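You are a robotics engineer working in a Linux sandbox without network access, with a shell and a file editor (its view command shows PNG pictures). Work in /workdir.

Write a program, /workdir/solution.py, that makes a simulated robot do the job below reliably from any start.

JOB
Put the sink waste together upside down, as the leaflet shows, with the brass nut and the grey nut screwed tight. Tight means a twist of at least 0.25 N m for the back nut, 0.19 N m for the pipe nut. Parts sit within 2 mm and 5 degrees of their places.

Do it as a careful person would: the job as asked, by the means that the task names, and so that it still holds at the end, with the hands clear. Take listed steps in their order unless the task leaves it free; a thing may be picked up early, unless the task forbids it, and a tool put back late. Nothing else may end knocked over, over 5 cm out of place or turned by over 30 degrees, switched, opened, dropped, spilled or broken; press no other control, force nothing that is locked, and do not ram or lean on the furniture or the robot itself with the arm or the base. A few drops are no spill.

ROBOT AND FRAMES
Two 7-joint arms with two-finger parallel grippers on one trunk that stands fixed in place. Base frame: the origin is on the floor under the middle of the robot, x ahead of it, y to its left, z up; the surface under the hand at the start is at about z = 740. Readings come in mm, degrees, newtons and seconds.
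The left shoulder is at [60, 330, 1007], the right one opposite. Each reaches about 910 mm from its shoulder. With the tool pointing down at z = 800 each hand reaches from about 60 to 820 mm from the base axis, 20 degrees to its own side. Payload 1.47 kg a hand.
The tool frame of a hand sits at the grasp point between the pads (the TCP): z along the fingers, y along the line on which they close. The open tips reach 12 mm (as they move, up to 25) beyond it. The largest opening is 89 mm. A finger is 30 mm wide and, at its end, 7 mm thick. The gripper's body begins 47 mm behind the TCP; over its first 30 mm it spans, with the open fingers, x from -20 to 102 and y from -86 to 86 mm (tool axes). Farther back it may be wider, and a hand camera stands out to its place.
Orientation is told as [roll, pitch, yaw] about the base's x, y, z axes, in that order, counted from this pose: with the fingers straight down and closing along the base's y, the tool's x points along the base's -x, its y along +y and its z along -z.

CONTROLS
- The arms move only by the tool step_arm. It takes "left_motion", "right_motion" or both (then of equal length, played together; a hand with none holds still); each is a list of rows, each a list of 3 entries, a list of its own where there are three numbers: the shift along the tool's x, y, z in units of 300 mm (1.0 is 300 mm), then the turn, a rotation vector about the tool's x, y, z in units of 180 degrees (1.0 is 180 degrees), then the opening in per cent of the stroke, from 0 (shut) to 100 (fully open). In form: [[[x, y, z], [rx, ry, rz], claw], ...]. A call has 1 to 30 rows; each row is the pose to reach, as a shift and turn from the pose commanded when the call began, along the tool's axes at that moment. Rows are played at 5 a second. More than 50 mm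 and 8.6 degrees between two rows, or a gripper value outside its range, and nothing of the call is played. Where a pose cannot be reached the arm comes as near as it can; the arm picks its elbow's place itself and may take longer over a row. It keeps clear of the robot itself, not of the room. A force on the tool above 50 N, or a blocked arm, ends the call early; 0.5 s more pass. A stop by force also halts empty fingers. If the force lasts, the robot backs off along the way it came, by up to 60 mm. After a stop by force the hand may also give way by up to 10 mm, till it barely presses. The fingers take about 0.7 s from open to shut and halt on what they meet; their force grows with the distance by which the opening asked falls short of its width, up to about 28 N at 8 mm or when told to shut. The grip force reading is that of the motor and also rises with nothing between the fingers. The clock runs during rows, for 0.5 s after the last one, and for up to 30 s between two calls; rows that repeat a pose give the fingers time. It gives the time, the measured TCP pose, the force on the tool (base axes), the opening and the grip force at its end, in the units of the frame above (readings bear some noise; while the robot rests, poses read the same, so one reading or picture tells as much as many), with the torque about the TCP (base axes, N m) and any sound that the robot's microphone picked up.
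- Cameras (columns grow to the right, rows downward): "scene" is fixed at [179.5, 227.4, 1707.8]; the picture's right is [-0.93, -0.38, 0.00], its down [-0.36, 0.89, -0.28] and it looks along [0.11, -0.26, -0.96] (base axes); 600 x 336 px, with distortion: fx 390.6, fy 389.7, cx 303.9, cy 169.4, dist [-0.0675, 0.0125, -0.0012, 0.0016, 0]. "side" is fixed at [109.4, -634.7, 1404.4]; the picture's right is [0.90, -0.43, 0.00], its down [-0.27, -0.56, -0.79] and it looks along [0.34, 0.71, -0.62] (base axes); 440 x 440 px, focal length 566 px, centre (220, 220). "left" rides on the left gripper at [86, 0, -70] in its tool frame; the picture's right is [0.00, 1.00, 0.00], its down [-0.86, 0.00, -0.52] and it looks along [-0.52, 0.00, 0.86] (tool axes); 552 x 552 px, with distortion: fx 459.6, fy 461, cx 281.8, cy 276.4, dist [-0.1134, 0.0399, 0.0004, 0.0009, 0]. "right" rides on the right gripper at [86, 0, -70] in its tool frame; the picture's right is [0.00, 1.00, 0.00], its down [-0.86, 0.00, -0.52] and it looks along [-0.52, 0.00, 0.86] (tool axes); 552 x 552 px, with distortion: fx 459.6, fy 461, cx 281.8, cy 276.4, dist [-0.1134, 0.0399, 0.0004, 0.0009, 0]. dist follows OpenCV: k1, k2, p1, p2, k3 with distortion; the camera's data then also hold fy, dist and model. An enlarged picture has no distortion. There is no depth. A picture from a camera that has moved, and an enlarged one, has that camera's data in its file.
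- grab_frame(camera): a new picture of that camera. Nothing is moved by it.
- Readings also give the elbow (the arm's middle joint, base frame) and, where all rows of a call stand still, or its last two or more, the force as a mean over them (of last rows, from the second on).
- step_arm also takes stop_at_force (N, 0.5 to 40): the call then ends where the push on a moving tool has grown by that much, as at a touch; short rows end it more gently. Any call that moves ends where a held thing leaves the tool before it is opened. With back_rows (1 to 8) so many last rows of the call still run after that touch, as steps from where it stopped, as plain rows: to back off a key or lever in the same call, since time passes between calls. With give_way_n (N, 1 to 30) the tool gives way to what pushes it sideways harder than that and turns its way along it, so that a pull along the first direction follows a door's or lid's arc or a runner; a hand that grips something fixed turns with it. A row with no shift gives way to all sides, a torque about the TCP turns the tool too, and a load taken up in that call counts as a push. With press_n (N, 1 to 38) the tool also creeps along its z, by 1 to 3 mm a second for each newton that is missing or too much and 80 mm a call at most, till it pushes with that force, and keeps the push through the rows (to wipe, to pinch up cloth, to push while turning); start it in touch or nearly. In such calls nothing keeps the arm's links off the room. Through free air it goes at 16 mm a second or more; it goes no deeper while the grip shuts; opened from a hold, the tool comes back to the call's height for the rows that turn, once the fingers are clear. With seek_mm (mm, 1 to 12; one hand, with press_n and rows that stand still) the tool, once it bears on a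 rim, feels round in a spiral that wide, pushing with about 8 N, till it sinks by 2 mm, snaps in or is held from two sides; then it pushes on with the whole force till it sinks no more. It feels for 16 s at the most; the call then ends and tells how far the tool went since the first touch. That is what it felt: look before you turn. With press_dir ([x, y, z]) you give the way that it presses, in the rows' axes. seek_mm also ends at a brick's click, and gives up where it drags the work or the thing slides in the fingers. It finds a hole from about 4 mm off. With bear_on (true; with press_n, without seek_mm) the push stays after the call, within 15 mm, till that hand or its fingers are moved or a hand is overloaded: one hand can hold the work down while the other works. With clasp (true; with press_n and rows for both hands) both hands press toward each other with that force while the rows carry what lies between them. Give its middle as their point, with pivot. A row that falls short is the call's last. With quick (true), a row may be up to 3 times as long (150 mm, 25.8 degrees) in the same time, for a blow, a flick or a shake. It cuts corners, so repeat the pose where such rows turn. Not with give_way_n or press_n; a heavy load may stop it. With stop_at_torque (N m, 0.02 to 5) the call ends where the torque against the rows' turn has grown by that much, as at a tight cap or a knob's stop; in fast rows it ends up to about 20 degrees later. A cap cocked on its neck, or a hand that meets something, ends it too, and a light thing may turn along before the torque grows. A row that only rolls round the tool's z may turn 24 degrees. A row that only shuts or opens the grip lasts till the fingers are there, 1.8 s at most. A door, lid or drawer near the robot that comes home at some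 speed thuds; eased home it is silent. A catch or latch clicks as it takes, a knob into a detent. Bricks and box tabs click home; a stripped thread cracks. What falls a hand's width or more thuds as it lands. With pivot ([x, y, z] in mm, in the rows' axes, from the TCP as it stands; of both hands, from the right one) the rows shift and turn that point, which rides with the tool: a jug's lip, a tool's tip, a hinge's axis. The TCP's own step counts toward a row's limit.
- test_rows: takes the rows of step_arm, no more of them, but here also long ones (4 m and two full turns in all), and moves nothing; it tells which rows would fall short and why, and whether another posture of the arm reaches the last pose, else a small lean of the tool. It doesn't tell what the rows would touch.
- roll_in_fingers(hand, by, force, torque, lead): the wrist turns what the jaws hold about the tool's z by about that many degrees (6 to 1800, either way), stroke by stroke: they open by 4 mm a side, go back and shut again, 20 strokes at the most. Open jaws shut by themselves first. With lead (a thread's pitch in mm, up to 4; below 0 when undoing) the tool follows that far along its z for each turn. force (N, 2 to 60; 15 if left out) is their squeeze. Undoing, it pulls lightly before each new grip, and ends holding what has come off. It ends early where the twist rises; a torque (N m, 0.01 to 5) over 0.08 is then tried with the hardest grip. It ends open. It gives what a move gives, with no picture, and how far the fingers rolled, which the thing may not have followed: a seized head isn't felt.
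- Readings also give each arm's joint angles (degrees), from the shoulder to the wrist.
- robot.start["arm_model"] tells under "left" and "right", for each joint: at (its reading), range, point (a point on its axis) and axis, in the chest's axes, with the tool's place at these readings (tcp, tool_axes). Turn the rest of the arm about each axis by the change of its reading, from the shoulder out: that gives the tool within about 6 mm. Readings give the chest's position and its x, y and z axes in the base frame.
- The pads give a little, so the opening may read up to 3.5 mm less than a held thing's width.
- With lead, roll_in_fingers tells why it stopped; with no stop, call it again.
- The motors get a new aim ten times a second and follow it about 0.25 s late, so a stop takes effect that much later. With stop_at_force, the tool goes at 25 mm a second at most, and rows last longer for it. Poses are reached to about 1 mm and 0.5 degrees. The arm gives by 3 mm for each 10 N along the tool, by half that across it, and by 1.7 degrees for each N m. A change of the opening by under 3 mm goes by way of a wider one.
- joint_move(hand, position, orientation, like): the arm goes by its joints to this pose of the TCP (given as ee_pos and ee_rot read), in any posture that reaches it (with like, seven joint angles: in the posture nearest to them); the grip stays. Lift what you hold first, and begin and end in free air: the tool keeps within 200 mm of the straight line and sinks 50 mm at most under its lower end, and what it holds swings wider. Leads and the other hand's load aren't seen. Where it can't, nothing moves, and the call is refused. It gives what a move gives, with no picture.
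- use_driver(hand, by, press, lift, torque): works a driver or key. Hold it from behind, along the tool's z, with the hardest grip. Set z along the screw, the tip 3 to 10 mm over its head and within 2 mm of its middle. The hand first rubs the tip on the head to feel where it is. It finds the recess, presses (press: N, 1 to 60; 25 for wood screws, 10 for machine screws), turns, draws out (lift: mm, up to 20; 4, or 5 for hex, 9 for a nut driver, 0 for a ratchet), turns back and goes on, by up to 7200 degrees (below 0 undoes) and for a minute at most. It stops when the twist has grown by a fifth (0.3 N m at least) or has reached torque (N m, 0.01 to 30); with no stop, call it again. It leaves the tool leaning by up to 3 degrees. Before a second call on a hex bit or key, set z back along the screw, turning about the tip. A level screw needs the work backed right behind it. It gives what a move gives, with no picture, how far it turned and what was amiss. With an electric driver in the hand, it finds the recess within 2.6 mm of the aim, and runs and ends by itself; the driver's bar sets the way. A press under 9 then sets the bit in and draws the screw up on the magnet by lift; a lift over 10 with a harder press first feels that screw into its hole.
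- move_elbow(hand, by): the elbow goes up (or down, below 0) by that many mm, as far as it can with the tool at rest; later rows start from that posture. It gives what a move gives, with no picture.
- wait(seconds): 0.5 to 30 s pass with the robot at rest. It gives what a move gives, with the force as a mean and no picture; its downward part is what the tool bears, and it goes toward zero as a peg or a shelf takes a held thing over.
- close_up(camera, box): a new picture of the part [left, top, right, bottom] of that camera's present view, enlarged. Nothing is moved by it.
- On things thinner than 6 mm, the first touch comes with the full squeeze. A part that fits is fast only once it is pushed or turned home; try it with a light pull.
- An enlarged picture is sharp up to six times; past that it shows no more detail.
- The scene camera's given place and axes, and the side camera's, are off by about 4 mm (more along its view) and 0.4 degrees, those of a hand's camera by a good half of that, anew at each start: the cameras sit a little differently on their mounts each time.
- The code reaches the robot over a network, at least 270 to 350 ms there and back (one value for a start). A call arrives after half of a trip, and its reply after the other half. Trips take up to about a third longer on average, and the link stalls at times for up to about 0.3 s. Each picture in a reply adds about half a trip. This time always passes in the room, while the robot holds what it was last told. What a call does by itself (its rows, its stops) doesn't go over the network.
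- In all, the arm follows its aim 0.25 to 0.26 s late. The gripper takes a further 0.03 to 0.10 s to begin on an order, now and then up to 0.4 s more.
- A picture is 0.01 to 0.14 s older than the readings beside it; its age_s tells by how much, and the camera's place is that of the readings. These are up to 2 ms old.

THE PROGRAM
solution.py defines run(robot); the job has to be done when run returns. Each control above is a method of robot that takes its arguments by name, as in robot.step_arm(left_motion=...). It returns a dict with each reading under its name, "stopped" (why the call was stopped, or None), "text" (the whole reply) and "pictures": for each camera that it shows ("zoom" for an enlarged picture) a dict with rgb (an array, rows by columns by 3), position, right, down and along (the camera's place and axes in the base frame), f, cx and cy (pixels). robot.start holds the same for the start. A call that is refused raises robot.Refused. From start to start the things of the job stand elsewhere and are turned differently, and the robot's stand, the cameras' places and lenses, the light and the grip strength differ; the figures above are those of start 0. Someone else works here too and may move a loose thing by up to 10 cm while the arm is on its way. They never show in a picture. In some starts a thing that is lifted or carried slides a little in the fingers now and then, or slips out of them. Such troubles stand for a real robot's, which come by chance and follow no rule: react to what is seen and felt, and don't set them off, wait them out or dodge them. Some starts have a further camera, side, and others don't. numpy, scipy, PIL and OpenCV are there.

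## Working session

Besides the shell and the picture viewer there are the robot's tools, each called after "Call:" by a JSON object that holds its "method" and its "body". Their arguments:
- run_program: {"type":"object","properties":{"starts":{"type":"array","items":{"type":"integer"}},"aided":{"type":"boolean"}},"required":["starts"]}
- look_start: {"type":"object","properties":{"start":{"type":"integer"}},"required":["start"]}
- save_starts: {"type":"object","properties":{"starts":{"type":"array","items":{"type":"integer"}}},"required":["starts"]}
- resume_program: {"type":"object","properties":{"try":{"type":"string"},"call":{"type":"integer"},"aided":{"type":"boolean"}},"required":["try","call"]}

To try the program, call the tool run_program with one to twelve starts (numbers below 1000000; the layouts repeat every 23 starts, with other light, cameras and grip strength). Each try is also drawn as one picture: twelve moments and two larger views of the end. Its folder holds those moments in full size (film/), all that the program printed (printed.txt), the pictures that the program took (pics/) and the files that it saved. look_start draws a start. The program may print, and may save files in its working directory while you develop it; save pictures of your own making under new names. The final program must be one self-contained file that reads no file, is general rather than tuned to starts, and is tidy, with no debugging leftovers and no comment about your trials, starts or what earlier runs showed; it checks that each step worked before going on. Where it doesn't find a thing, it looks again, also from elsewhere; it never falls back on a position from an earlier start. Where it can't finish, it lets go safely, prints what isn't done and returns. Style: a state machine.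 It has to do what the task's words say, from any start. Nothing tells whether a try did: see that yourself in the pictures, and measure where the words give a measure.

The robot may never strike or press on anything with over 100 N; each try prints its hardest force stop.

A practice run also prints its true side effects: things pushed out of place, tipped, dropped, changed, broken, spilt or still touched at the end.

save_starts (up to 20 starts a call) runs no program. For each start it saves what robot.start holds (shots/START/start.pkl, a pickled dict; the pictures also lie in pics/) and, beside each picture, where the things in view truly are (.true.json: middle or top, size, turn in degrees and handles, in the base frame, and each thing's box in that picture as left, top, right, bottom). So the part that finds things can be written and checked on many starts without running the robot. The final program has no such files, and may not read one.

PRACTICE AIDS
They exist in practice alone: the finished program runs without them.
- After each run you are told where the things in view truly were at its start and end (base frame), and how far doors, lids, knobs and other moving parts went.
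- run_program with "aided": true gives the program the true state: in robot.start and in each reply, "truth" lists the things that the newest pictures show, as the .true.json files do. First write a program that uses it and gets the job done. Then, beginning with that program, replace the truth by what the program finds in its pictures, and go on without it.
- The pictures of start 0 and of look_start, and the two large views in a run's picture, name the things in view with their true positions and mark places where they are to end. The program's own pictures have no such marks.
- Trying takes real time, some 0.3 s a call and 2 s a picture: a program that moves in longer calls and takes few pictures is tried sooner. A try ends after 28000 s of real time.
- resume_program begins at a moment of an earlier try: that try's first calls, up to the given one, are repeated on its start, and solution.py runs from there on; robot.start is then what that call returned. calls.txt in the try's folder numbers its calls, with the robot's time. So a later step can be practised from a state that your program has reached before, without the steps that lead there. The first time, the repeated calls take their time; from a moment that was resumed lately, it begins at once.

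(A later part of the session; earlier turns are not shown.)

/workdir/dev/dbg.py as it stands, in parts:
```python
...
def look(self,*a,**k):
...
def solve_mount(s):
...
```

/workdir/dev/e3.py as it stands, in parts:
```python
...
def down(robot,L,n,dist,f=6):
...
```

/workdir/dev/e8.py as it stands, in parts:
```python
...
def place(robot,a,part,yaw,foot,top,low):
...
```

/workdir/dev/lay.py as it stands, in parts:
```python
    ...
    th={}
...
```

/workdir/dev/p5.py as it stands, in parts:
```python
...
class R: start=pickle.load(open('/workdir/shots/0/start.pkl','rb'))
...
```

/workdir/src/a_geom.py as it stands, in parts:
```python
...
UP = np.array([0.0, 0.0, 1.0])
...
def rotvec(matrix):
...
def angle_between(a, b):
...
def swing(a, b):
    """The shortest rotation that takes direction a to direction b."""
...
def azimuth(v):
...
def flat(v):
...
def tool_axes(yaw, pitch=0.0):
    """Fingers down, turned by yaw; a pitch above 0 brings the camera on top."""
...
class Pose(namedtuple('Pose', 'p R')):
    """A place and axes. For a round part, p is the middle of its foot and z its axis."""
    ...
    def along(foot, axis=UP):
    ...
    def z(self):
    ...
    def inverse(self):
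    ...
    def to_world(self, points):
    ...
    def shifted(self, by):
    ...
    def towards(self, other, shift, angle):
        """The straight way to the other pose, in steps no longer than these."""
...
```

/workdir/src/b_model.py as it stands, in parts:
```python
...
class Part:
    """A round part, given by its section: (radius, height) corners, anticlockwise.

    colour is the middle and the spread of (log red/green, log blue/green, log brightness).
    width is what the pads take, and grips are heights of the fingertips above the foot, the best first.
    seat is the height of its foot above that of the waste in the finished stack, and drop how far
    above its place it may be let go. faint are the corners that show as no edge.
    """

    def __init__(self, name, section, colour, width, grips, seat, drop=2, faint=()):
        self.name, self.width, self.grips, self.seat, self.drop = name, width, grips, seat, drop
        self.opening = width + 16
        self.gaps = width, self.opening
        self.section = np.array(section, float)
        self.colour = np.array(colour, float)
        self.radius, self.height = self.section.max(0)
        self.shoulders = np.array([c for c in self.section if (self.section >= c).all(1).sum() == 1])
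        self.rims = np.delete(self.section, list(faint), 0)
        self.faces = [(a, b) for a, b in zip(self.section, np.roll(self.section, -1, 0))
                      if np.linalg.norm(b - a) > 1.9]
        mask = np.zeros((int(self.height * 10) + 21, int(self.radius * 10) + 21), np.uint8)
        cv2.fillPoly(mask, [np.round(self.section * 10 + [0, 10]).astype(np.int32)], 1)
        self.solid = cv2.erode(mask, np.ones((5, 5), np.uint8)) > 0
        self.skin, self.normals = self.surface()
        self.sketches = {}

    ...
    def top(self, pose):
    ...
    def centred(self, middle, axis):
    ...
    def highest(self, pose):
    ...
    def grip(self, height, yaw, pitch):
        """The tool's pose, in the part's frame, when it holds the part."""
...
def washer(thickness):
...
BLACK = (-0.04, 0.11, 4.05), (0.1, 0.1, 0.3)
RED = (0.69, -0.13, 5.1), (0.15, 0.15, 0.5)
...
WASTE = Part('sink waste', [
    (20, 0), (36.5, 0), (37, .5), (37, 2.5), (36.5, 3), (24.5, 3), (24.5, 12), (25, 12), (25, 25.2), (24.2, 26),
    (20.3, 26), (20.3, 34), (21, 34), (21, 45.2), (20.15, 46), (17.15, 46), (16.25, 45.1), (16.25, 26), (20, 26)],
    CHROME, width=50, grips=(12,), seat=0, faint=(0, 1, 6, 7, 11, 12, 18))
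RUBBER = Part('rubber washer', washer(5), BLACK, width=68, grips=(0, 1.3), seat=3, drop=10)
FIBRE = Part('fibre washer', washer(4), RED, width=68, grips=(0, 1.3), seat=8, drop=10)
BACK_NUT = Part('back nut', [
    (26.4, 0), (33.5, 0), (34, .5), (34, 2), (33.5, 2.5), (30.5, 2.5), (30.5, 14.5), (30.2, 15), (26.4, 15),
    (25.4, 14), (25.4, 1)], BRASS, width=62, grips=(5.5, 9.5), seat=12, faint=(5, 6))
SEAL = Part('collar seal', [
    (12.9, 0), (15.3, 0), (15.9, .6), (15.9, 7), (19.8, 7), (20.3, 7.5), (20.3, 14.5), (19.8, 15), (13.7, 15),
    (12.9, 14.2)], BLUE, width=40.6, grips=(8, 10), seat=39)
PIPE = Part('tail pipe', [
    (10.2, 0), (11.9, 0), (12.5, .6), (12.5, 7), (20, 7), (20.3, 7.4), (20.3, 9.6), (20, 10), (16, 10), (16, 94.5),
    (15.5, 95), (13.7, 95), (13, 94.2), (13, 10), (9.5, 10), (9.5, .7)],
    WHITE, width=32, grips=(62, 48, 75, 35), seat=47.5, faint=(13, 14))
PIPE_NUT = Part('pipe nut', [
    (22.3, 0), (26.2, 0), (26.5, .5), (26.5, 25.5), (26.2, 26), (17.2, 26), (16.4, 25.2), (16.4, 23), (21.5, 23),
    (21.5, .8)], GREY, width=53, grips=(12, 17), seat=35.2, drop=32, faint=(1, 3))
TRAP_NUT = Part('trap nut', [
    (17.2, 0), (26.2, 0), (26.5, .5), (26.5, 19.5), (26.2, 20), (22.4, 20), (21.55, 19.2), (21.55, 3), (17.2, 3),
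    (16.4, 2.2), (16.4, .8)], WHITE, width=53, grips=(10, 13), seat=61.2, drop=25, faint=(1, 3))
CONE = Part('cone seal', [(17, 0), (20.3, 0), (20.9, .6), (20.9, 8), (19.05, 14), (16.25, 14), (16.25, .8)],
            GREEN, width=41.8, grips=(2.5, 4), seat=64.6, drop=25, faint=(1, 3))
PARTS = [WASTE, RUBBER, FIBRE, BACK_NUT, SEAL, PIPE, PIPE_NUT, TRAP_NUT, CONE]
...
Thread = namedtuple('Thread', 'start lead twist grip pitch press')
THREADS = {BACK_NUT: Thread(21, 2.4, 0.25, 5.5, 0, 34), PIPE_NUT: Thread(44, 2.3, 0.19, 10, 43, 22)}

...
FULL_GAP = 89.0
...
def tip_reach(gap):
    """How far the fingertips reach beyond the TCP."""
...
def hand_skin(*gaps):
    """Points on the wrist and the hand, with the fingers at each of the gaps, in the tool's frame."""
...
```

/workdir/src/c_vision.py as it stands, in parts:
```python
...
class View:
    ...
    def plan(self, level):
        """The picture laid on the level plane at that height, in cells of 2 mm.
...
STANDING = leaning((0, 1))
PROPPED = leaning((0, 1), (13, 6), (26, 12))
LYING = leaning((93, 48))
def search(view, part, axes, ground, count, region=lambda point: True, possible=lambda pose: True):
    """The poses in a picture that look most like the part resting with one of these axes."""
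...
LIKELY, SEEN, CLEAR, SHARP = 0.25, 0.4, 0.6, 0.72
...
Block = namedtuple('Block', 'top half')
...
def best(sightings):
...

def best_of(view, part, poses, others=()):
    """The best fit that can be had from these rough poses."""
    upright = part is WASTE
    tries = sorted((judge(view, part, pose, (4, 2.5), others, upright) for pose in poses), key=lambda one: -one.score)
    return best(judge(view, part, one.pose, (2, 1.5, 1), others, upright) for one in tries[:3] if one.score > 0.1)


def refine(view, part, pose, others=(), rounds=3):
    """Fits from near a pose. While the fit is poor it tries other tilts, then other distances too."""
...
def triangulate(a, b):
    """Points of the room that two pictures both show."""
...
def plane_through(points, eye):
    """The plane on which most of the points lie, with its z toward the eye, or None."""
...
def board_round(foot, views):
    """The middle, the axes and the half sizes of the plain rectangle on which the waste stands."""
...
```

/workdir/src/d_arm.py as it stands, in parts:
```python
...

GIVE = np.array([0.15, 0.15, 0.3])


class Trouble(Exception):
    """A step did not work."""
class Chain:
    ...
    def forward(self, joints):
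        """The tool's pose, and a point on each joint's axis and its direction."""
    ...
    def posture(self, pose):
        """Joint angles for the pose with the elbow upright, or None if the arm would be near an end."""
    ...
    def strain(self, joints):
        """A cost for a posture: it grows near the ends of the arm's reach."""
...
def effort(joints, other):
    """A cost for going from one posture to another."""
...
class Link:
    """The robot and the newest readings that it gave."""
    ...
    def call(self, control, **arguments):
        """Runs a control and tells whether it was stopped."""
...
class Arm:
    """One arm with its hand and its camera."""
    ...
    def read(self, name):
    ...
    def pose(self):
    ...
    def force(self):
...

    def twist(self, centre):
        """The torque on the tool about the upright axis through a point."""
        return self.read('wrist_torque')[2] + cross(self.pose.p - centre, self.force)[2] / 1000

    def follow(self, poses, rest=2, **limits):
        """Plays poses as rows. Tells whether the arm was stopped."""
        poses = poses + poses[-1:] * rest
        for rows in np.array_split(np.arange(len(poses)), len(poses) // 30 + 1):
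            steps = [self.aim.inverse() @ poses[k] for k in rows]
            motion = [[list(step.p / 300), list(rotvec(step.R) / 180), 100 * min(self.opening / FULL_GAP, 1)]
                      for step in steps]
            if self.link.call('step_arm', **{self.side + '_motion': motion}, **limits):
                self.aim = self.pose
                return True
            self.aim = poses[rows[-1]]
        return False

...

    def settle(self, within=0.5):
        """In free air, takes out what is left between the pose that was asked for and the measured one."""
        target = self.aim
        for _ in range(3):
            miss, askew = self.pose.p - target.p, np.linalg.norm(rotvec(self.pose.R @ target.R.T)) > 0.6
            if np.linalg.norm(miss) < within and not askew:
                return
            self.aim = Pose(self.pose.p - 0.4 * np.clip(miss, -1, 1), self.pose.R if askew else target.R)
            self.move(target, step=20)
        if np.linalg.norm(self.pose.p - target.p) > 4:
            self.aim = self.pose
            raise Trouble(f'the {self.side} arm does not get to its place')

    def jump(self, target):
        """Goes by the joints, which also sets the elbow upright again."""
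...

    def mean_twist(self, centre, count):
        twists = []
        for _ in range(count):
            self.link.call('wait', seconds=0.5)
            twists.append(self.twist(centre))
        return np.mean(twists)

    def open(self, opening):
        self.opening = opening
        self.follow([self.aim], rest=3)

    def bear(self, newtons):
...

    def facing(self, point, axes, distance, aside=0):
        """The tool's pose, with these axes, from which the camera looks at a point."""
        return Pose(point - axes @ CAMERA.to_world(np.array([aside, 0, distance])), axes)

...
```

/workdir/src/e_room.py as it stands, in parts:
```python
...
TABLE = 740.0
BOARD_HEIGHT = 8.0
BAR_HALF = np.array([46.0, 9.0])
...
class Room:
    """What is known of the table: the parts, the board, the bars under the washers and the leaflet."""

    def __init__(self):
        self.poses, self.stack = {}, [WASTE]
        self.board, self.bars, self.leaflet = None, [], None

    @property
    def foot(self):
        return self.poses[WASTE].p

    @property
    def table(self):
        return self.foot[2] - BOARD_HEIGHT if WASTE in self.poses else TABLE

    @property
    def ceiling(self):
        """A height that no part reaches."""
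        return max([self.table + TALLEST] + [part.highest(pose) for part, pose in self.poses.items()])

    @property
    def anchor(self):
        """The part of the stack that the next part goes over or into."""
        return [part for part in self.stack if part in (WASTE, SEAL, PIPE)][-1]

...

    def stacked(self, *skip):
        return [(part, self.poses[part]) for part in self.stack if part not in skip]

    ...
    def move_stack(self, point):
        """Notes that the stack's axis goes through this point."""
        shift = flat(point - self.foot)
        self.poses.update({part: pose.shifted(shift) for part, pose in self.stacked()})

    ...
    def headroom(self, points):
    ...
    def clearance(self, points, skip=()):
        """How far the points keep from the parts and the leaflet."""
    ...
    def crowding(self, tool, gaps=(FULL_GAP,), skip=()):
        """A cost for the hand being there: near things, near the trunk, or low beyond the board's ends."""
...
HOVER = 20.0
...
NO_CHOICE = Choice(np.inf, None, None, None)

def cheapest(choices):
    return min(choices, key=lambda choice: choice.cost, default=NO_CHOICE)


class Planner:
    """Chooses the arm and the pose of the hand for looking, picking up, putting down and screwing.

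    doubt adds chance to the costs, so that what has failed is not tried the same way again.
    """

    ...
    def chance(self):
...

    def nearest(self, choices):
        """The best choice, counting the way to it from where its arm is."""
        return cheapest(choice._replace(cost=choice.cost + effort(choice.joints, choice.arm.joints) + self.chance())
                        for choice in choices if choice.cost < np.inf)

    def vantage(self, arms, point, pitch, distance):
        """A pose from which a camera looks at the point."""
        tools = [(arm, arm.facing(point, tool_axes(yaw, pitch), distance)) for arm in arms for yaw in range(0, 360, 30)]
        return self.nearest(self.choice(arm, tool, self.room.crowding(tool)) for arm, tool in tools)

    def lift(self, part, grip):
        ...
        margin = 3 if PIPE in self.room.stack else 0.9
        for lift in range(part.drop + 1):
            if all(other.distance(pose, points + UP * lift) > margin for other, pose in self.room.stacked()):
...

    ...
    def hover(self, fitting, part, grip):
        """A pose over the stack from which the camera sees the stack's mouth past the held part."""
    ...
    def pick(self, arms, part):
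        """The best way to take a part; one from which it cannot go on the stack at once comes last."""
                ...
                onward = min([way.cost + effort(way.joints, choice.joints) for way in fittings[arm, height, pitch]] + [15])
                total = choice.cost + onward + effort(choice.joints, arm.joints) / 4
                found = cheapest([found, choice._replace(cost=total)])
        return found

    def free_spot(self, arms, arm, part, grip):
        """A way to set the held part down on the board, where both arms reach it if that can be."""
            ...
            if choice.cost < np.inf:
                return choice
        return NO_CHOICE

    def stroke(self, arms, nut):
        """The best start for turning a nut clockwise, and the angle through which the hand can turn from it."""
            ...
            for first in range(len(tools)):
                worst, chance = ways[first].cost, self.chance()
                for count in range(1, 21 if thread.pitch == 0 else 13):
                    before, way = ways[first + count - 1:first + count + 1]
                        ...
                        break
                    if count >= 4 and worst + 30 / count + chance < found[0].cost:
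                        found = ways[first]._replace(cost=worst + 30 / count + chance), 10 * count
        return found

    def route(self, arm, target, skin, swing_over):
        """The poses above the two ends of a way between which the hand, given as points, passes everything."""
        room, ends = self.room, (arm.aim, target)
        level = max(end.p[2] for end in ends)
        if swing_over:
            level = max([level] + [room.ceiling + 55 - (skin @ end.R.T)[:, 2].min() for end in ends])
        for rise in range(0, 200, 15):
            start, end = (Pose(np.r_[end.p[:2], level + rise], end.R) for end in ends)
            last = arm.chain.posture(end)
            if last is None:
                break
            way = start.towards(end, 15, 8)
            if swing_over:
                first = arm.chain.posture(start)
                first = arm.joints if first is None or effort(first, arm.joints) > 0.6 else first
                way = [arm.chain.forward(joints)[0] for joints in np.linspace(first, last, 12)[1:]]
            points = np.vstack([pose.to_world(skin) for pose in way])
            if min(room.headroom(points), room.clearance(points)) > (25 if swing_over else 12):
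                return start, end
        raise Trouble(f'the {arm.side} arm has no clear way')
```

View /workdir/view/leaf_all.png

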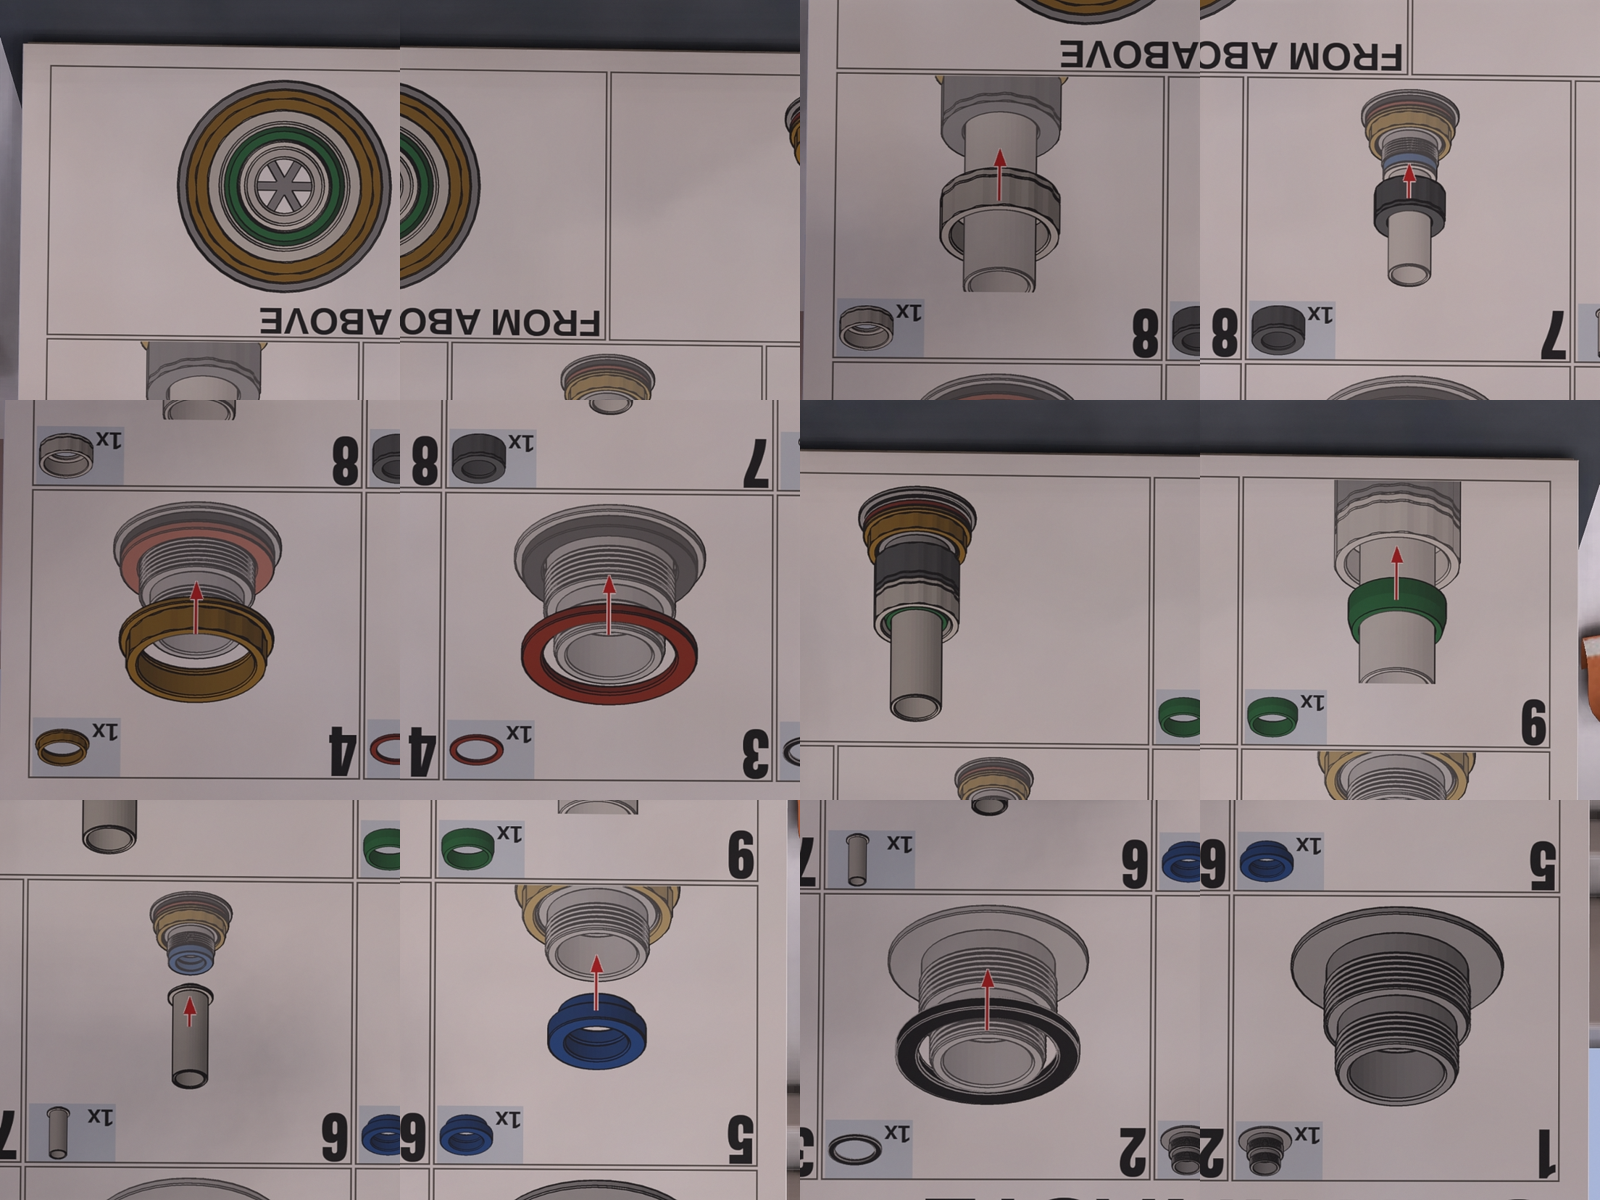

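```bash
cd /workdir; cp -r src src_v1; python - <<'E'
import re
def sub(path, old, new, count=1):
    s=open(path).read(); assert s.count(old)>=1, (path, old); open(path,'w').write(s.replace(old,new) if count==0 else s.replace(old,new,count))
# ---- model
p='src/b_model.py'
sub(p,"RUBBER = Part('rubber washer', washer(5), BLACK, width=68, grips=(0, 1.3), seat=3, drop=10)","RUBBER = Part('rubber washer', washer(5), BLACK, width=68, grips=(-2, 0, 1.3), seat=3, drop=(3, 10))")
sub(p,"FIBRE = Part('fibre washer', washer(4), RED, width=68, grips=(0, 1.3), seat=8, drop=10)","FIBRE = Part('fibre washer', washer(4), RED, width=68, grips=(-2, 0, 1.3), seat=8, drop=(3, 10))")
sub(p,"BLUE, width=40.6, grips=(8, 10), seat=39)","BLUE, width=40.6, grips=(8.5, 10), seat=39, drop=(0, 4))")
sub(p,"seat=35.2, drop=32,","seat=35.2, drop=(3, 32),")
sub(p,"seat=61.2, drop=25,","seat=61.2, drop=(3, 25),")
sub(p,"seat=64.6, drop=25,","seat=64.6, drop=(3, 25),")
sub(p,"seat, drop=2, faint=()","seat, drop=(0, 2), faint=()")
sub(p,"""and drop how far
    above its place it may be let go. faint""","""and drop how far
    above its place it is let go, at least and at most. faint""")
# ---- vision
p='src/c_vision.py'
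sub(p,'''def best_of(view, part, poses, others=()):
    """The best fit that can be had from these rough poses."""
    upright = part is WASTE
''','''def best_of(view, part, poses, others=(), upright=False):
    """The best fit that can be had from these rough poses."""
    upright = upright or part is WASTE
''')
# ---- arm
p='src/d_arm.py'
s=open(p).read()
s=s.replace("GIVE = np.array([0.15, 0.15, 0.3])\n\n\n","")
a=s.index("    @property\n    def force(self)"); b=s.index("    @property\n    def lag")
s=s[:a]+s[b:]
a=s.index("    def twist(self, centre)"); b=s.index("    def settle(")
s=s[:a]+'''    def follow(self, poses, rest=1, opening=None, at=0, **limits):
        """Plays poses as rows; the fingers get a new opening at the row given. Tells whether the arm was stopped."""
        poses = poses + poses[-1:] * rest
        openings = [self.opening if opening is None or k < at else opening for k in range(len(poses))]
        for rows in np.array_split(np.arange(len(poses)), (len(poses) - 1) // 30 + 1):
            steps = [(self.aim.inverse() @ poses[k], min(openings[k] / FULL_GAP, 1)) for k in rows]
            motion = [[list(step.p / 300), list(rotvec(step.R) / 180), 100 * share] for step, share in steps]
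            stopped = self.link.call('step_arm', **{self.side + '_motion': motion}, **limits)
            self.aim = self.pose if stopped or 'press_n' in limits else poses[rows[-1]]
            self.opening = openings[rows[-1]]
            if stopped:
                return True
        return False

    def move(self, *targets, step=40, **limits):
        """Goes through the targets on straight lines. Tells whether the arm was stopped."""
        poses = [self.aim]
        for target in targets:
            poses += poses[-1].towards(target, step, 8)
        return self.follow(poses[1:], **limits)

    def press(self, poses, newtons, **limits):
        """Plays the poses while it pushes straight down."""
        return self.follow(poses, 0, press_n=float(newtons), press_dir=list(-self.aim.R[2]), **limits)

'''+s[b:]
a=s.index("    def mean_twist("); b=s.index("    def facing(")
s=s[:a]+'''    def open(self, opening):
        self.follow([self.aim], 2, opening)

'''+s[b:]
s=s.replace("self.move(target, step=20)","self.move(target, step=20, rest=2)")
open(p,'w').write(s)
# ---- room
p='src/e_room.py'
sub(p,'''    @property
    def mouth(self):''','''    @property
    def marker(self):
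        """The part by which the stack is known."""
        return BACK_NUT if BACK_NUT in self.stack else WASTE

    @property
    def missing(self):
        return [part for part in PARTS if part not in self.stack]

    @property
    def mouth(self):''')
sub(p,'''    def stacked(self, *skip):
        return [(part, self.poses[part]) for part in self.stack if part not in skip]''','''    def stacked(self, *skip, shift=0):
        return [(part, self.poses[part].shifted(shift)) for part in self.stack if part not in skip]''')
sub(p,'''        shift = flat(point - self.foot)
        self.poses.update({part: pose.shifted(shift) for part, pose in self.stacked()})''','''        self.poses.update(self.stacked(shift=flat(point - self.foot)))''')
sub(p,'''    def nearest(self, choices):
        """The best choice, counting the way to it from where its arm is."""
        return cheapest(choice._replace(cost=choice.cost + effort(choice.joints, choice.arm.joints) + self.chance())
                        for choice in choices if choice.cost < np.inf)
''','''    def nearest(self, choices):
        """The best choice, counting the way to it from where its arm is."""
        return cheapest(choice._replace(cost=choice.cost + choice.arm.effort(choice.joints) + self.chance())
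                        for choice in choices if choice.cost < np.inf)
''')
sub(p,"for lift in range(part.drop + 1):","for lift in range(part.drop[0], part.drop[1] + 1):")
sub(p,"total = choice.cost + onward + effort(choice.joints, arm.joints) / 4","total = choice.cost + onward + arm.effort(choice.joints) / 2")
sub(p,'''                worst, chance = ways[first].cost, self.chance()
                for count in range(1, 21 if thread.pitch == 0 else 13):''','''                worst = ways[first].cost
                start = self.chance() + arm.effort(ways[first].joints) / 2 if worst < np.inf else 0
                for count in range(1, 25):''')
sub(p,'''                    if count >= 4 and worst + 30 / count + chance < found[0].cost:
                        found = ways[first]._replace(cost=worst + 30 / count + chance), 10 * count''','''                    if count >= 4 and start + worst + 40 / count < found[0].cost:
                        found = ways[first]._replace(cost=start + worst + 40 / count), 10 * count''')
s=open(p).read()
a=s.index("    def route(")
s=s[:a]+'''    def route(self, arm, target, skin, swing_over):
        """The poses above the two ends of a way between which the hand, given as points, passes everything."""
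        room, ends = self.room, (arm.aim, target)
        lows = [end.to_world(skin)[:, 2].min() for end in ends]
        least = room.ceiling + 55 if swing_over else room.table + 50
        for level in least + np.arange(0, 260, 15):
            start, end = (end.shifted(UP * max(level - low, 0)) for end, low in zip(ends, lows))
            last = arm.chain.posture(end)
            if last is None:
                break
            way = [start] + start.towards(end, 15, 8)
            if swing_over:
                first = arm.chain.posture(start)
                first = arm.joints if first is None or effort(first, arm.joints) > 0.6 else first
                way = [arm.chain.forward(joints)[0] for joints in np.linspace(first, last, 12)[1:]]
            points = np.vstack([pose.to_world(skin) for pose in way])
            if min(room.headroom(points), room.clearance(points)) > (25 if swing_over else 15):
                return start, end
        raise Trouble(f'the {arm.side} arm has no clear way')
'''
open(p,'w').write(s)
sub('src/d_arm.py','''    def follow(self, poses''','''    def effort(self, joints):
        """A cost for taking that posture; it is higher if the other arm has to make room first."""
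        return effort(joints, self.joints) + 2 * (np.linalg.norm(self.aim.p - self.home.p) < 10)

    def follow(self, poses''')
E
sed -n 1,12p src/d_arm.py; cat dev/p5.py | head -70
```

```text
# ---------------------------------------------------------------- the arms

class Trouble(Exception):
    """A step did not work."""


class Chain:
    """The joints of an arm: tells which poses it reaches, and in what posture."""

    def __init__(self, model, chest):
        self.at, self.limits = np.array(model['at']), np.array(model['range'])
exec(open('/workdir/dev/p1.py').read().split('def one')[0])
from lay import things
class R: start=pickle.load(open('/workdir/shots/0/start.pkl','rb'))
def one(s):
    data,T=load(s); room=Room(); th=things(s); T={**th,**T}
    W=WASTE.centred(np.array(T['sink waste']['centre'],float),UP); room.poses[WASTE]=W
    views=[mk(data[f'leaf{k}']) for k in (0,1)]
    P=triangulate(*views); P=P[(P[:,2]>770)&(np.linalg.norm(P-room.foot,axis=1)>120)]
    room.leaflet=plane_through(P,views[0].eye)
    room.board=Block(W,np.array([101,240.]))
    for part in PARTS[1:]:
        t=T[part.name]; c=np.array(t['centre'],float); tilt=t.get('tilt',0)
        if tilt>80:
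            v=[mk(data[k]) for k in data if k.startswith('hover_tail') and k.endswith('zoom')][0]
            P=search(v,part,LYING,744,1,lambda p:np.linalg.norm(p-c)<70,lambda p:np.linalg.norm(part.middle(p)-c)<25)
            ax=refine(v,part,P[0]).pose.z
        else: ax=turn([0,tilt*np.sign(c[0]-W.p[0]),0])@UP
        room.poses[part]=part.centred(c,ax)
    room.bars=[Block(room.poses[p],BAR_HALF) for p in (RUBBER,FIBRE)]
    link=Link(R); arms=[Arm(link,x) for x in ('left','right')]
    link.readings=dict(R.start)
    for a in arms: link.readings[a.side+'_joint angles']=a.chain.posture(a.home)
    plan=Planner(room); out=f'== {s%23} W {W.p}\n'
    for part in PARTS[1:]:
        t0=time.time(); ch=plan.pick(arms,part); t1=time.time()-t0
        out+=f'  {part.name:14s} {(room.poses[part].p-W.p)[:2].astype(int)} t{angle_between(room.poses[part].z,UP):.0f} cost {ch.cost:.1f} ({t1:.1f}s) '
        if ch.arm:
            g=room.poses[part].inverse()@ch.tool; pts=ch.tool.to_world(hand_skin(*part.gaps))
            out+=f'{ch.arm.side[0]} yaw {azimuth(-ch.tool.R[:,0]):.0f} pitch {np.degrees(np.arctan2(g.R[2,0],-g.R[2,2])):.0f} h {g.p[2]:.0f} clear {room.clearance(pts,[part]):.0f} head {room.headroom(pts):.1f}'
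            del room.poses[part]
            f=plan.nearest(plan.fittings(ch.arm,part,g)); out+=f' | fit {f.cost:.1f} lift {plan.lift(part,g)}'
            if f.arm: out+=f' yaw {azimuth(-f.tool.R[:,0]):.0f} hover {(plan.hover(f,part,g)@g.inverse()).p-room.mouth}'
        room.poses[part]=room.landing(part); room.stack.append(part)
        if part in THREADS:
            c,sw=plan.stroke(arms,part); out+=f'\n      stroke {c.cost:.1f} {c.arm and c.arm.side} {c.arm and azimuth(-c.tool.R[:,0]):.0f} sweep {sw}'
            room.poses[part]=Pose.along(room.foot+UP*part.seat)
        out+='\n'
    return out
if __name__=='__main__':
    for o in Pool(2).imap(one,[int(a) for a in sys.argv[1:]] or range(46,69)): print(o,end='',flush=True)
```

```bash
cd /workdir; python - <<'E'
def sub(path, old, new):
    s=open(path).read(); assert s.count(old)==1, (path, old); open(path,'w').write(s.replace(old,new))
p='src/e_room.py'
sub(p,"def route(self, arm, target, skin, swing_over):","def route(self, arm, target, skin, least, swing_over):")
sub(p,"        least = room.ceiling + 55 if swing_over else room.table + 50\n","")
sub(p,'''"""The poses above the two ends of a way between which the hand, given as points, passes everything."""''','''"""The poses above the two ends of a way between which the hand, given as points, passes everything.

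        The hand keeps above the height least, and goes by its joints if it is to swing over.
        """''')
sub('src/b_model.py',"THREADS = {BACK_NUT: Thread(21, 2.4, 0.25, 5.5, 0, 34), PIPE_NUT: Thread(44, 2.3, 0.19, 10, 43, 22)}","THREADS = {BACK_NUT: Thread(21, 2.4, 0.25, 5.5, 0, 34), PIPE_NUT: Thread(44, 2.3, 0.19, 12, 43, 21)}")
E
cat > src/f_job.py <<'E'


# ---------------------------------------------------------------- the job

CAMERA_DOWN = 31
MOST_SETBACKS = 10
SEARCH_ORDER = (FIBRE, BACK_NUT, SEAL, CONE, RUBBER, TRAP_NUT, PIPE_NUT, PIPE)
CALIBRATION_VIEWS = ((20, 0, 225, 50), (65, 0, 300, -90), (110, 31, 240, 0), (155, -14, 270, 0), (200, 0, 225, -50),
                     (245, 0, 300, 90))
STROKE_STEP = 8.4


class Job:
    """The state machine. A state does its step, checks it and returns the next state, or raises Trouble."""

    def __init__(self, robot):
        self.link = Link(robot)
        self.arms = [Arm(self.link, side) for side in ('left', 'right')]
        self.room = Room()
        self.plan = Planner(self.room)
        self.arm = None             # the arm at work; the other one is at home
        self.part = None            # the part being worked on
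        self.grip = None            # the tool's pose in that part's frame, while it is held
        self.tool = None            # where the hand is to go next
        self.sweep = 0              # how far it can turn a nut from there
        self.last_seen = {}
        self.calibrated, self.tight = [], []
        self.setbacks = self.looks = 0

    def run(self):
        state = self.clear_view
        while state:
            try:
                state = state()
            except Trouble as trouble:
                print('Setback:', trouble)
                self.setbacks += 1
                self.looks, self.plan.doubt = 0, min(self.setbacks - 0.5, 4)
                state = self.recover if self.setbacks <= MOST_SETBACKS else self.give_up

    def advance(self):
        self.setbacks = self.looks = self.plan.doubt = 0
        return self.choose

    def again(self, state):
        """Goes back to a state, but not for ever."""
        self.looks += 1
        if self.looks > 4:
            raise Trouble(f'the work on the {self.part.name} does not get on')
        return state

    # ---- shared moves

    def travel(self, arm, target, opening=None):
        """Brings the hand, with what it holds, over everything to the target."""
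        room, joints = self.room, arm.chain.posture(target)
        if joints is None:
            raise Trouble(f'the {arm.side} arm does not reach its place')
        if self.arm not in (None, arm):
            self.travel(self.arm, self.arm.home)
        self.arm, skin = arm, hand_skin(round(arm.gap), opening or round(arm.gap))
        if self.grip:
            skin = np.vstack([skin, self.part.points(self.grip.inverse())])
        far = (np.abs(joints - arm.joints) / ([1] * 6 + [2])).max() > (75 if self.grip else 42)
        near = self.grip or np.linalg.norm(flat(target.p - arm.aim.p)) < 30
        start, end = self.plan.route(arm, target, skin, room.ceiling + 55 if far else
                                     room.table + 50 if near else room.ceiling + 15, far)
        way = [start, start] if start.p[2] > arm.aim.p[2] + 1 else []
        if far:
            self.pass_through(way)
            arm.jump(end)
        way = [] if far else way + [end]
        low = np.clip(room.ceiling + 5 - target.to_world(skin)[:, 2].min(), 0, end.p[2] - target.p[2])
        if end.p[2] > target.p[2] + low + 1 or opening not in (None, arm.opening):
            way += [end, target.shifted(UP * low)]
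        self.pass_through(way, opening=opening)
        self.pass_through([target] * int(low > 1), stop_at_force=10)
        arm.settle(2.5)

    def pass_through(self, way, step=30, **options):
        if way and self.arm.move(*way, step=step, **options):
            raise Trouble(f'the {self.arm.side} hand was stopped on its way')

    def stand_over(self, point, pitch, distance):
        choice = self.plan.vantage([self.arm] if self.grip else self.arms, point, pitch, distance)
        self.travel(choice.arm, choice.tool, None if self.grip else FULL_GAP)

    def lower(self, target, last, force, step):
        """Goes over the target and down to it, feeling its way for the last so many mm.

        Gives how far short of the target a touch has ended that.
        """
        arm = self.arm

        def way(goal):
            aim = goal @ arm.lag
            return [Pose(np.r_[aim.p[:2], arm.aim.p[2]], aim.R), aim]

        self.pass_through(way(target.shifted(UP * last)), step=12)
        return arm.pose.p[2] - target.p[2] if arm.move(*way(target), step=step, stop_at_force=force) else 0

    def holds(self, part):
        return -4.5 < self.arm.gap - part.width < 3

    def let_go(self):
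        self.note(self.part, self.arm.pose @ self.grip.inverse())
        self.grip = None
        self.arm.open(self.part.opening)

    # ---- shared looks

    def stations(self, middle, first=()):
        """Goes from one place to the next round a point, and gives a picture from above at each."""
        offsets = np.array([(-70, 170, 0), (70, 170, 0), (70, 0, 0), (-70, 0, 0), (-70, -170, 0), (70, -170, 0)])
        for point in [*first, *(middle + offsets)]:
            self.stand_over(point + self.plan.doubt * flat(self.plan.dice.uniform(-15, 15, 3)), CAMERA_DOWN, 330)
            yield self.arm.look()

    def spot(self, view, part, axes):
        """The best sighting of a loose part in a whole picture, confirmed in an enlarged one."""
        room, others, found = self.room, self.room.others(part), best([])
        possible = partial(room.possible, part)
        for pose in search(view, part, axes, room.table + BOARD_HEIGHT, 3, room.before_leaflet, possible):
            rough = refine(view, part, pose, others, rounds=1)
            if found.score < CLEAR and rough.score > LIKELY and possible(rough.pose):
                sighting = refine(self.arm.look(part.points(rough.pose)), part, rough.pose, others)
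                if sighting.score > SEEN and possible(sighting.pose):
                    found = best([found, sighting])
        return found

    def spot_anyhow(self, view, part):
        return best(self.spot(view, part, axes) for axes in ([PROPPED, LYING] if part is PIPE else [PROPPED]))

    def see_stacked(self, part, shift=0):
        """An enlarged look at a part of the stack, with the stack shifted from where it was."""
        pose = self.room.poses[part].shifted(shift)
        heights = np.linspace(part.seat, THREADS[part].start, 4) if part in THREADS and part not in self.tight else []
        poses = [pose] + [Pose.along(self.room.foot + shift + UP * height) for height in heights]
        view = self.arm.look(part.points(pose), margin=16)
        return best_of(view, part, poses, self.room.stacked(part, shift=shift), upright=True)

    def see_landed(self, part):
        """An enlarged look for a part that has been let go over the stack."""
        room, landing = self.room, self.room.landing(part)
        rises = np.arange(0, min(room.mouth[2] - landing.p[2] + 5, 40), 5)
        return best_of(self.arm.look(part.points(landing), margin=25), part,
                       [landing.shifted(UP * rise) for rise in rises], room.stacked())

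    def face_stack(self, part):
        tall = PIPE in self.room.stack + [part]
        self.stand_over(part.middle(self.room.landing(part)), 0, 230 if tall else 190)

    def note(self, part, pose):
        upright = angle_between(pose.z, UP) < 4
        self.room.poses[part] = self.last_seen[part] = part.centred(part.middle(pose), UP) if upright else pose

    # ---- getting to know the table

    def clear_view(self):
        self.travel(self.arms[0], self.arms[0].home)
        self.arm = self.arms[1]
        return self.choose

    def choose(self):
        room = self.room
        loose = [part for part in room.stack if part in THREADS and part not in self.tight]
        lost = [part for part in room.missing if part not in room.poses]
        if WASTE not in room.poses:
            return self.find_waste
        if len(self.calibrated) < len(self.arms):
            return self.calibrate
        if not room.leaflet:
            return self.find_leaflet
        if not room.board:
            return self.survey
        if not loose + room.missing:
            return self.finish
        self.part = (lost + loose + room.missing)[0]
        return self.find_part if lost else self.reach_nut if loose else self.approach

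    def find_waste(self):
        middle = np.array([470, 0, TABLE])
        for view in self.stations(middle, [middle]):
            sighting = self.spot(view, WASTE, STANDING)
            if sighting.score > (CLEAR if self.setbacks < 2 else SEEN):
                self.note(WASTE, sighting.pose)
                return self.choose
        raise Trouble('the sink waste is not to be seen')

    def calibrate(self):
        """Finds how a hand's camera sits on its mount, from views of the waste from all round."""
        arm = next(arm for arm in self.arms[::-1] if arm not in self.calibrated)
        pose, sightings = self.room.poses[WASTE], []
        for yaw, pitch, distance, aside in CALIBRATION_VIEWS:
            for yaw, pitch in ((yaw, pitch), (yaw + 15, pitch), (yaw - 15, pitch), (yaw, pitch - 15), (yaw, pitch + 15)):
                tool = arm.facing(WASTE.middle(pose), tool_axes(yaw * arm.sign, pitch), distance, aside)
                if arm.chain.strain(arm.chain.posture(tool)) < 5:
                    self.travel(arm, tool)
                    view = arm.look(WASTE.points(pose))
                    sighting = best_of(view, WASTE, [pose] + search(view, WASTE, STANDING, pose.p[2], 2))
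                    if sighting.score > SEEN:
                        sightings.append((view.hand, WASTE.middle(sighting.pose)))
                    break
        mount, middle, miss = solve_mount(sightings) if len(sightings) > 2 else (None, None, np.inf)
        if miss > 0.8:
            del self.room.poses[WASTE]
            raise Trouble(f'the views of the waste from the {arm.side} camera do not agree')
        arm.mount = mount
        self.calibrated.append(arm)
        self.note(WASTE, WASTE.centred(middle, UP))
        return self.choose

    def find_leaflet(self):
        """Measures the plane of the leaflet, which stands close behind the parts."""
        foot = self.room.foot
        tools = [Pose(foot + [-10, 0, 212], tool_axes(yaw, -22)) for yaw in (-15, 0, 15)]
        choice, views = self.plan.nearest(self.plan.choice(arm, tool, 0) for arm in self.arms for tool in tools), []
        for aside in (-55, 55):
            self.travel(choice.arm, choice.tool.shifted([0, aside, 0]))
            views.append(self.arm.look())
        points = triangulate(*views)
        points = points[(points[:, 2] > foot[2] + 22) & (np.linalg.norm(points - foot, axis=1) > 120)]
        plane = plane_through(points, views[0].eye)
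        if not plane or plane.z[2] > 0.85:
            raise Trouble('the leaflet is not to be seen')
        self.room.leaflet = plane
        return self.choose

    def survey(self):
        """Finds the board and the parts; those that look less like any other come first."""
        room, views = self.room, []
        for view in self.stations(room.foot):
            views.append(view)
            for part, axes in [(part, PROPPED) for part in SEARCH_ORDER] + [(PIPE, LYING)]:
                sighting = best([]) if part in room.poses else self.spot(view, part, axes)
                if sighting.score > CLEAR:
                    self.note(part, sighting.pose)
        room.board = board_round(room.foot, views)
        if not room.board:
            raise Trouble('the board is not to be seen')
        room.bars = [Block(Pose(pose.p, room.board.top.R), BAR_HALF) for part, pose in room.others()
                     if part in (RUBBER, FIBRE) and pose.p[2] > room.foot[2] + 4]
        return self.advance()

    def find_part(self):
        """Looks for a part that is not where it was: first near there, then all over the table."""
        part, room = self.part, self.room
        first = [np.r_[self.last_seen[part].p[:2], room.table]] if part in self.last_seen else []
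        for view in self.stations(room.foot, first):
            sighting = self.spot_anyhow(view, part)
            if sighting.score > (CLEAR if self.setbacks < 3 else SEEN):
                self.note(part, sighting.pose)
                return self.choose
        raise Trouble(f'the {part.name} is not to be seen')

    def find_stack(self):
        """Looks where the stack stands now, and whether a part that was lost has fallen into its place."""
        room, marker = self.room, self.room.marker
        known = room.poses[marker]
        for view in self.stations(room.foot, [room.foot]):
            for pose in [known] + search(view, marker, STANDING, known.p[2], 3, room.before_leaflet):
                sighting = self.see_stacked(marker, flat(pose.p - known.p))
                if sighting.score > SEEN and abs(sighting.pose.p[2] - known.p[2]) < 12:
                    room.move_stack(sighting.pose.p)
                    if self.grip:
                        return self.align
                    return self.choose if self.part in room.poses and self.part not in room.stack else self.check
        raise Trouble('the stack is not to be seen')

    # ---- putting a part on

    def approach(self):
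        """Brings the open hand over the part and looks whether it still lies as planned."""
        part, room = self.part, self.room
        planned = room.poses[part]
        choice = self.plan.pick(self.arms, part)
        rise = part.highest(planned) + 22 - choice.tool.to_world(hand_skin(part.opening))[:, 2].min()
        self.travel(choice.arm, choice.tool.shifted(UP * rise), part.opening)
        sighting = refine(self.arm.look(part.points(planned)), part, planned, room.others(part))
        if sighting.score < CLEAR:
            sighting = best([sighting, self.spot_anyhow(self.arm.look(), part)])
        if sighting.score < SEEN:
            del room.poses[part]
            return self.again(self.find_part)
        self.note(part, sighting.pose)
        pose = room.poses[part]
        self.tool = Pose(pose.p, swing(planned.z, pose.z) @ planned.R) @ planned.inverse() @ choice.tool
        changed = np.linalg.norm(part.middle(pose) - part.middle(planned)) > 5 or angle_between(pose.z, planned.z) > 6
        if changed or room.crowding(self.tool, part.gaps, [part]) > choice.cost + 3:
            return self.again(self.approach)
        return self.grasp

    def grasp(self):
        arm, part = self.arm, self.part
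        short = self.lower(self.tool, arm.pose.p[2] - self.tool.p[2] - 14, force=6, step=5)
        if short > 2.5:
            raise Trouble(f'the hand met something over the {part.name}')
        arm.follow([arm.aim.shifted(UP * 0.8 * bool(short))], 2, opening=0)
        if not self.holds(part):
            raise Trouble(f'the fingers did not close on the {part.name}')
        self.grip, self.looks = self.room.poses.pop(part).inverse() @ arm.pose, 0
        return self.align

    def align(self):
        """Holds the part over the stack and measures the two against each other in one picture."""
        arm, part, room, anchor = self.arm, self.part, self.room, self.room.anchor
        fittings = self.plan.fittings(arm, part, self.grip)
        if not fittings:
            return self.set_down
        self.travel(arm, self.plan.hover(self.plan.nearest(fittings), part, self.grip))
        expected = arm.pose @ self.grip.inverse()
        view = arm.look(np.vstack([part.points(expected), anchor.points(room.poses[anchor])]), margin=8)
        held = self.see_held(view, expected)
        self.grip = held.inverse() @ view.hand
        sighting = best_of(view, anchor, [room.poses[anchor]], room.stacked(anchor) + [(part, held)], upright=True)
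        if sighting.score < SEEN:
            raise Trouble('the stack is not where it was')
        shift = anchor.top(sighting.pose) - room.mouth
        room.move_stack(room.mouth + shift)
        if max(np.linalg.norm(shift), np.linalg.norm(held.p - expected.p), angle_between(held.z, UP)) > 5:
            return self.again(self.align)
        self.tool = Pose(room.mouth + UP * shift[2], swing(held.z, UP) @ held.R) @ self.grip
        return self.insert

    def see_held(self, view, expected):
        """The pose of the part in the fingers, where it may have slid or swung."""
        part = self.part
        sighting = refine(view, part, expected)
        if sighting.score < CLEAR:
            touch = view.hand.to_world(UP * (tip_reach(part.width) - 5))
            poses = [expected.turned(view.hand.R[:, 1] * angle, touch).shifted(view.hand.R @ [x, 0, z])
                     for angle in (0, -14, 14, -28, 28) for x in (-7, 0, 7) for z in (-6, 0, 6, 12)]
            sighting = best([sighting, best_of(view, part, poses)])
        if sighting.score < SEEN:
            raise Trouble(f'the {part.name} is not to be seen in the fingers')
        return Pose(sighting.pose.p, swing(expected.z, sighting.pose.z) @ expected.R)

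    def insert(self):
        """Lowers the part to where it is let go; if it meets a rim, feels round for the way in."""
        arm, part, room = self.arm, self.part, self.room
        least, most = part.drop
        depth = room.mouth[2] - room.landing(part).p[2]
        lift = min(self.plan.lift(part, self.grip), most) if least else -2
        short = self.lower(self.tool.shifted(UP * (lift - depth)), depth - lift + 4, force=7, step=2 if depth < 50 else 4)
        if short + lift > most + 0.5 and self.holds(part):
            arm.press([arm.aim], 10, seek_mm=3)
            short = arm.pose.p[2] - self.tool.p[2] + depth - lift
        if not self.holds(part):
            raise Trouble(f'the {part.name} has left the fingers')
        if short + lift > most + 0.5:
            raise Trouble(f'the {part.name} stuck {short + lift:.0f} mm above its place')
        self.let_go()
        return self.check

    def check(self):
        """Looks whether the part has come down to its place."""
        part, room = self.part, self.room
        self.face_stack(part)
        if part in room.stack:
            return self.check_nut
        let_go, landing = room.poses.pop(part, None), room.landing(part)
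        sighting = self.see_landed(part)
        if sighting.score < SEEN and not let_go:
            return self.find_part
        if sighting.score < SEEN:
            raise Trouble(f'the {part.name} is not on the stack')
        off = part.middle(sighting.pose) - part.middle(landing)
        if np.linalg.norm(flat(off)) > 5 or abs(off[2]) > 3 or angle_between(sighting.pose.z, UP) > 6:
            self.note(part, sighting.pose)
            raise Trouble(f'the {part.name} does not sit in its place')
        if part is not room.missing[0]:
            raise Trouble(f'the {part.name} is on the stack too early')
        room.poses[part] = landing
        room.stack.append(part)
        room.move_stack(part.middle(sighting.pose))
        return self.advance()

    def set_down(self):
        """Stands the held part on the board, to take it anew."""
        choice = self.plan.free_spot(self.arms, self.arm, self.part, self.grip)
        self.travel(choice.arm, choice.tool.shifted(UP * HOVER))
        self.lower(choice.tool.shifted(-UP * 4), 12, force=5, step=3)
        self.let_go()
        return self.again(self.choose)

    # ---- screwing a nut on

    def reach_nut(self):
        """Brings the open hand round the nut, at the start of a stroke."""
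        nut, room = self.part, self.room
        choice, self.sweep = self.plan.stroke(self.arms, nut)
        self.travel(choice.arm, choice.tool.shifted(UP * 45), nut.opening)
        planned, anchor = room.poses[nut], room.anchor
        sighting = self.see_stacked(anchor)
        if sighting.score < SEEN or np.linalg.norm(anchor.top(sighting.pose) - room.mouth) > 8:
            raise Trouble('the stack is not where it was')
        room.move_stack(sighting.pose.p)
        self.tool = choice.tool.shifted(room.poses[nut].p - planned.p)
        if self.lower(self.tool, 35, force=6, step=5) > 2.5:
            raise Trouble(f'the hand met something over the {nut.name}')
        return self.screw

    def arc(self, pose, first, last, step):
        """The hand's poses on its way clockwise round the stack, from one angle to another."""
        angles = np.linspace(first, last, int(abs(last - first) / step) + 2)[1:]
        return [pose.turned(-UP * angle, self.room.foot) for angle in angles]

    def swing_back(self):
        """Lets go of the nut, notes how far it has gone down, and takes the hand back to the start of the stroke."""
        arm, nut, room = self.arm, self.part, self.room
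        held = self.holds(nut)
        turned = (azimuth(self.tool.R[:, 1]) - azimuth(arm.pose.R[:, 1]) + 30) % 360 - 30
        sunk = UP * min(THREADS[nut].lead * turned / 360, room.poses[nut].p[2] - room.foot[2] - nut.seat)
        room.poses[nut], self.tool = room.poses[nut].shifted(-sunk), self.tool.shifted(-sunk)
        end = self.tool.turned(-UP * turned, room.foot)
        if arm.follow([end] * 3 + self.arc(self.tool, turned, 0, STROKE_STEP), 1, nut.opening, 2, **QUICK):
            raise Trouble(f'the hand met something beside the {nut.name}')
        if not held:
            raise Trouble(f'the fingers did not hold the {nut.name}')

    def screw(self):
        """Runs the nut down, stroke by stroke, with a light push that keeps the waste from turning along."""
        nut = self.part
        for _ in range(int(5.5 * 360 / self.sweep)):
            pushed = self.tool.shifted(-UP * 6)
            poses = [self.arm.aim, pushed, pushed] + self.arc(pushed, 0, self.sweep, STROKE_STEP)
            seated = self.arm.follow(poses, 0, opening=0, stop_at_torque=0.1, **QUICK)
            self.swing_back()
            if seated:
                return self.tighten
        return self.again(self.check)

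    def tighten(self):
        """Presses the stack on the board and turns the nut until the wrist feels more than the twist asked for."""
        arm, nut = self.arm, self.part
        thread = THREADS[nut]
        arm.open(0)
        poses = [arm.aim] * 6 + self.arc(arm.aim, 0, min(self.sweep, 70), 3)
        reached = arm.press(poses, thread.press, stop_at_torque=1.25 * thread.twist)
        self.swing_back()
        if not reached:
            return self.again(self.screw)
        self.tight.append(nut)
        return self.check

    def check_nut(self):
        """Looks how far down its thread the nut is."""
        nut, room, tight = self.part, self.room, self.part in self.tight
        self.tight = [other for other in self.tight if other is not nut]
        sighting = self.see_stacked(nut)
        if sighting.score < SEEN:
            raise Trouble(f'the {nut.name} is not to be seen on the stack')
        room.move_stack(sighting.pose.p)
        height = np.clip(sighting.pose.p[2] - room.foot[2], nut.seat, THREADS[nut].start)
        if tight and height < nut.seat + 2.2:
            room.poses[nut] = Pose.along(room.foot + UP * nut.seat)
            self.tight.append(nut)
            return self.advance()
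        room.poses[nut] = Pose.along(room.foot + UP * height)
        return self.again(self.reach_nut)

    # ---- the end, and troubles

    def finish(self):
        self.travel(self.arm, self.arm.home)
        print('The sink waste is put together, and both nuts are tight.')

    def recover(self):
        """Sees what the hand still holds, and goes on from what is then the case."""
        arm = self.arm
        if self.grip and not self.holds(self.part):
            self.last_seen[self.part], self.grip = arm.pose @ self.grip.inverse(), None
        if self.grip and self.setbacks % 3 == 0:
            return self.set_down
        if arm.opening == 0 and not self.grip:
            arm.open(self.part.opening)
        return self.find_stack if self.room.board and self.room.missing else self.choose

    def give_up(self):
        """Sets down what the hand holds, takes the hand away and tells what is left to do."""
        try:
            self.looks = 0
            if self.recover() and self.grip:
                self.set_down()
            self.travel(self.arm, self.arm.home)
        except Trouble as trouble:
            print('Setback:', trouble)
        undone = [f'the {part.name} is not on' for part in self.room.missing]
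        undone += [f'the {nut.name} is not tight' for nut in THREADS if nut not in self.tight]
        print('Not done:', '; '.join(undone or ['the hand is not parked']))


def run(robot):
    Job(robot).run()
E
python - <<'E'
def sub(path, old, new):
    s=open(path).read(); assert s.count(old)==1, (path, old); open(path,'w').write(s.replace(old,new))
p='/workdir/src/e_room.py'
sub(p,'''def cheapest(choices):
    return min(choices, key=lambda choice: choice.cost, default=NO_CHOICE)
''','''def cheapest(choices):
    return min(choices, key=lambda choice: choice.cost, default=NO_CHOICE)


def feasible(choice, task):
    if choice.cost == np.inf:
        raise Trouble(f'there is no way to {task}')
    return choice
''')
sub(p,"return self.nearest(self.choice(arm, tool, self.room.crowding(tool)) for arm, tool in tools)","""choices = (self.choice(arm, tool, self.room.crowding(tool)) for arm, tool in tools)
        return feasible(self.nearest(choices), 'look at the place')""")
sub(p,'''                found = cheapest([found, choice._replace(cost=total)])
        return found''','''                found = cheapest([found, choice._replace(cost=total)])
        return feasible(found, f'take the {part.name}')''')
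sub(p,'''                return choice
        return NO_CHOICE''','''                return choice
        raise Trouble(f'there is no room to set the {part.name} down')''')
sub(p,'''10 * count
        return found''','''10 * count
        return feasible(found[0], f'turn the {nut.name}'), found[1]''')
sub('/workdir/src/f_job.py',"STROKE_STEP = 8.4\n","STROKE_STEP = 8.4\nQUICK = {}\n")
E
```

```text
(no output)
```

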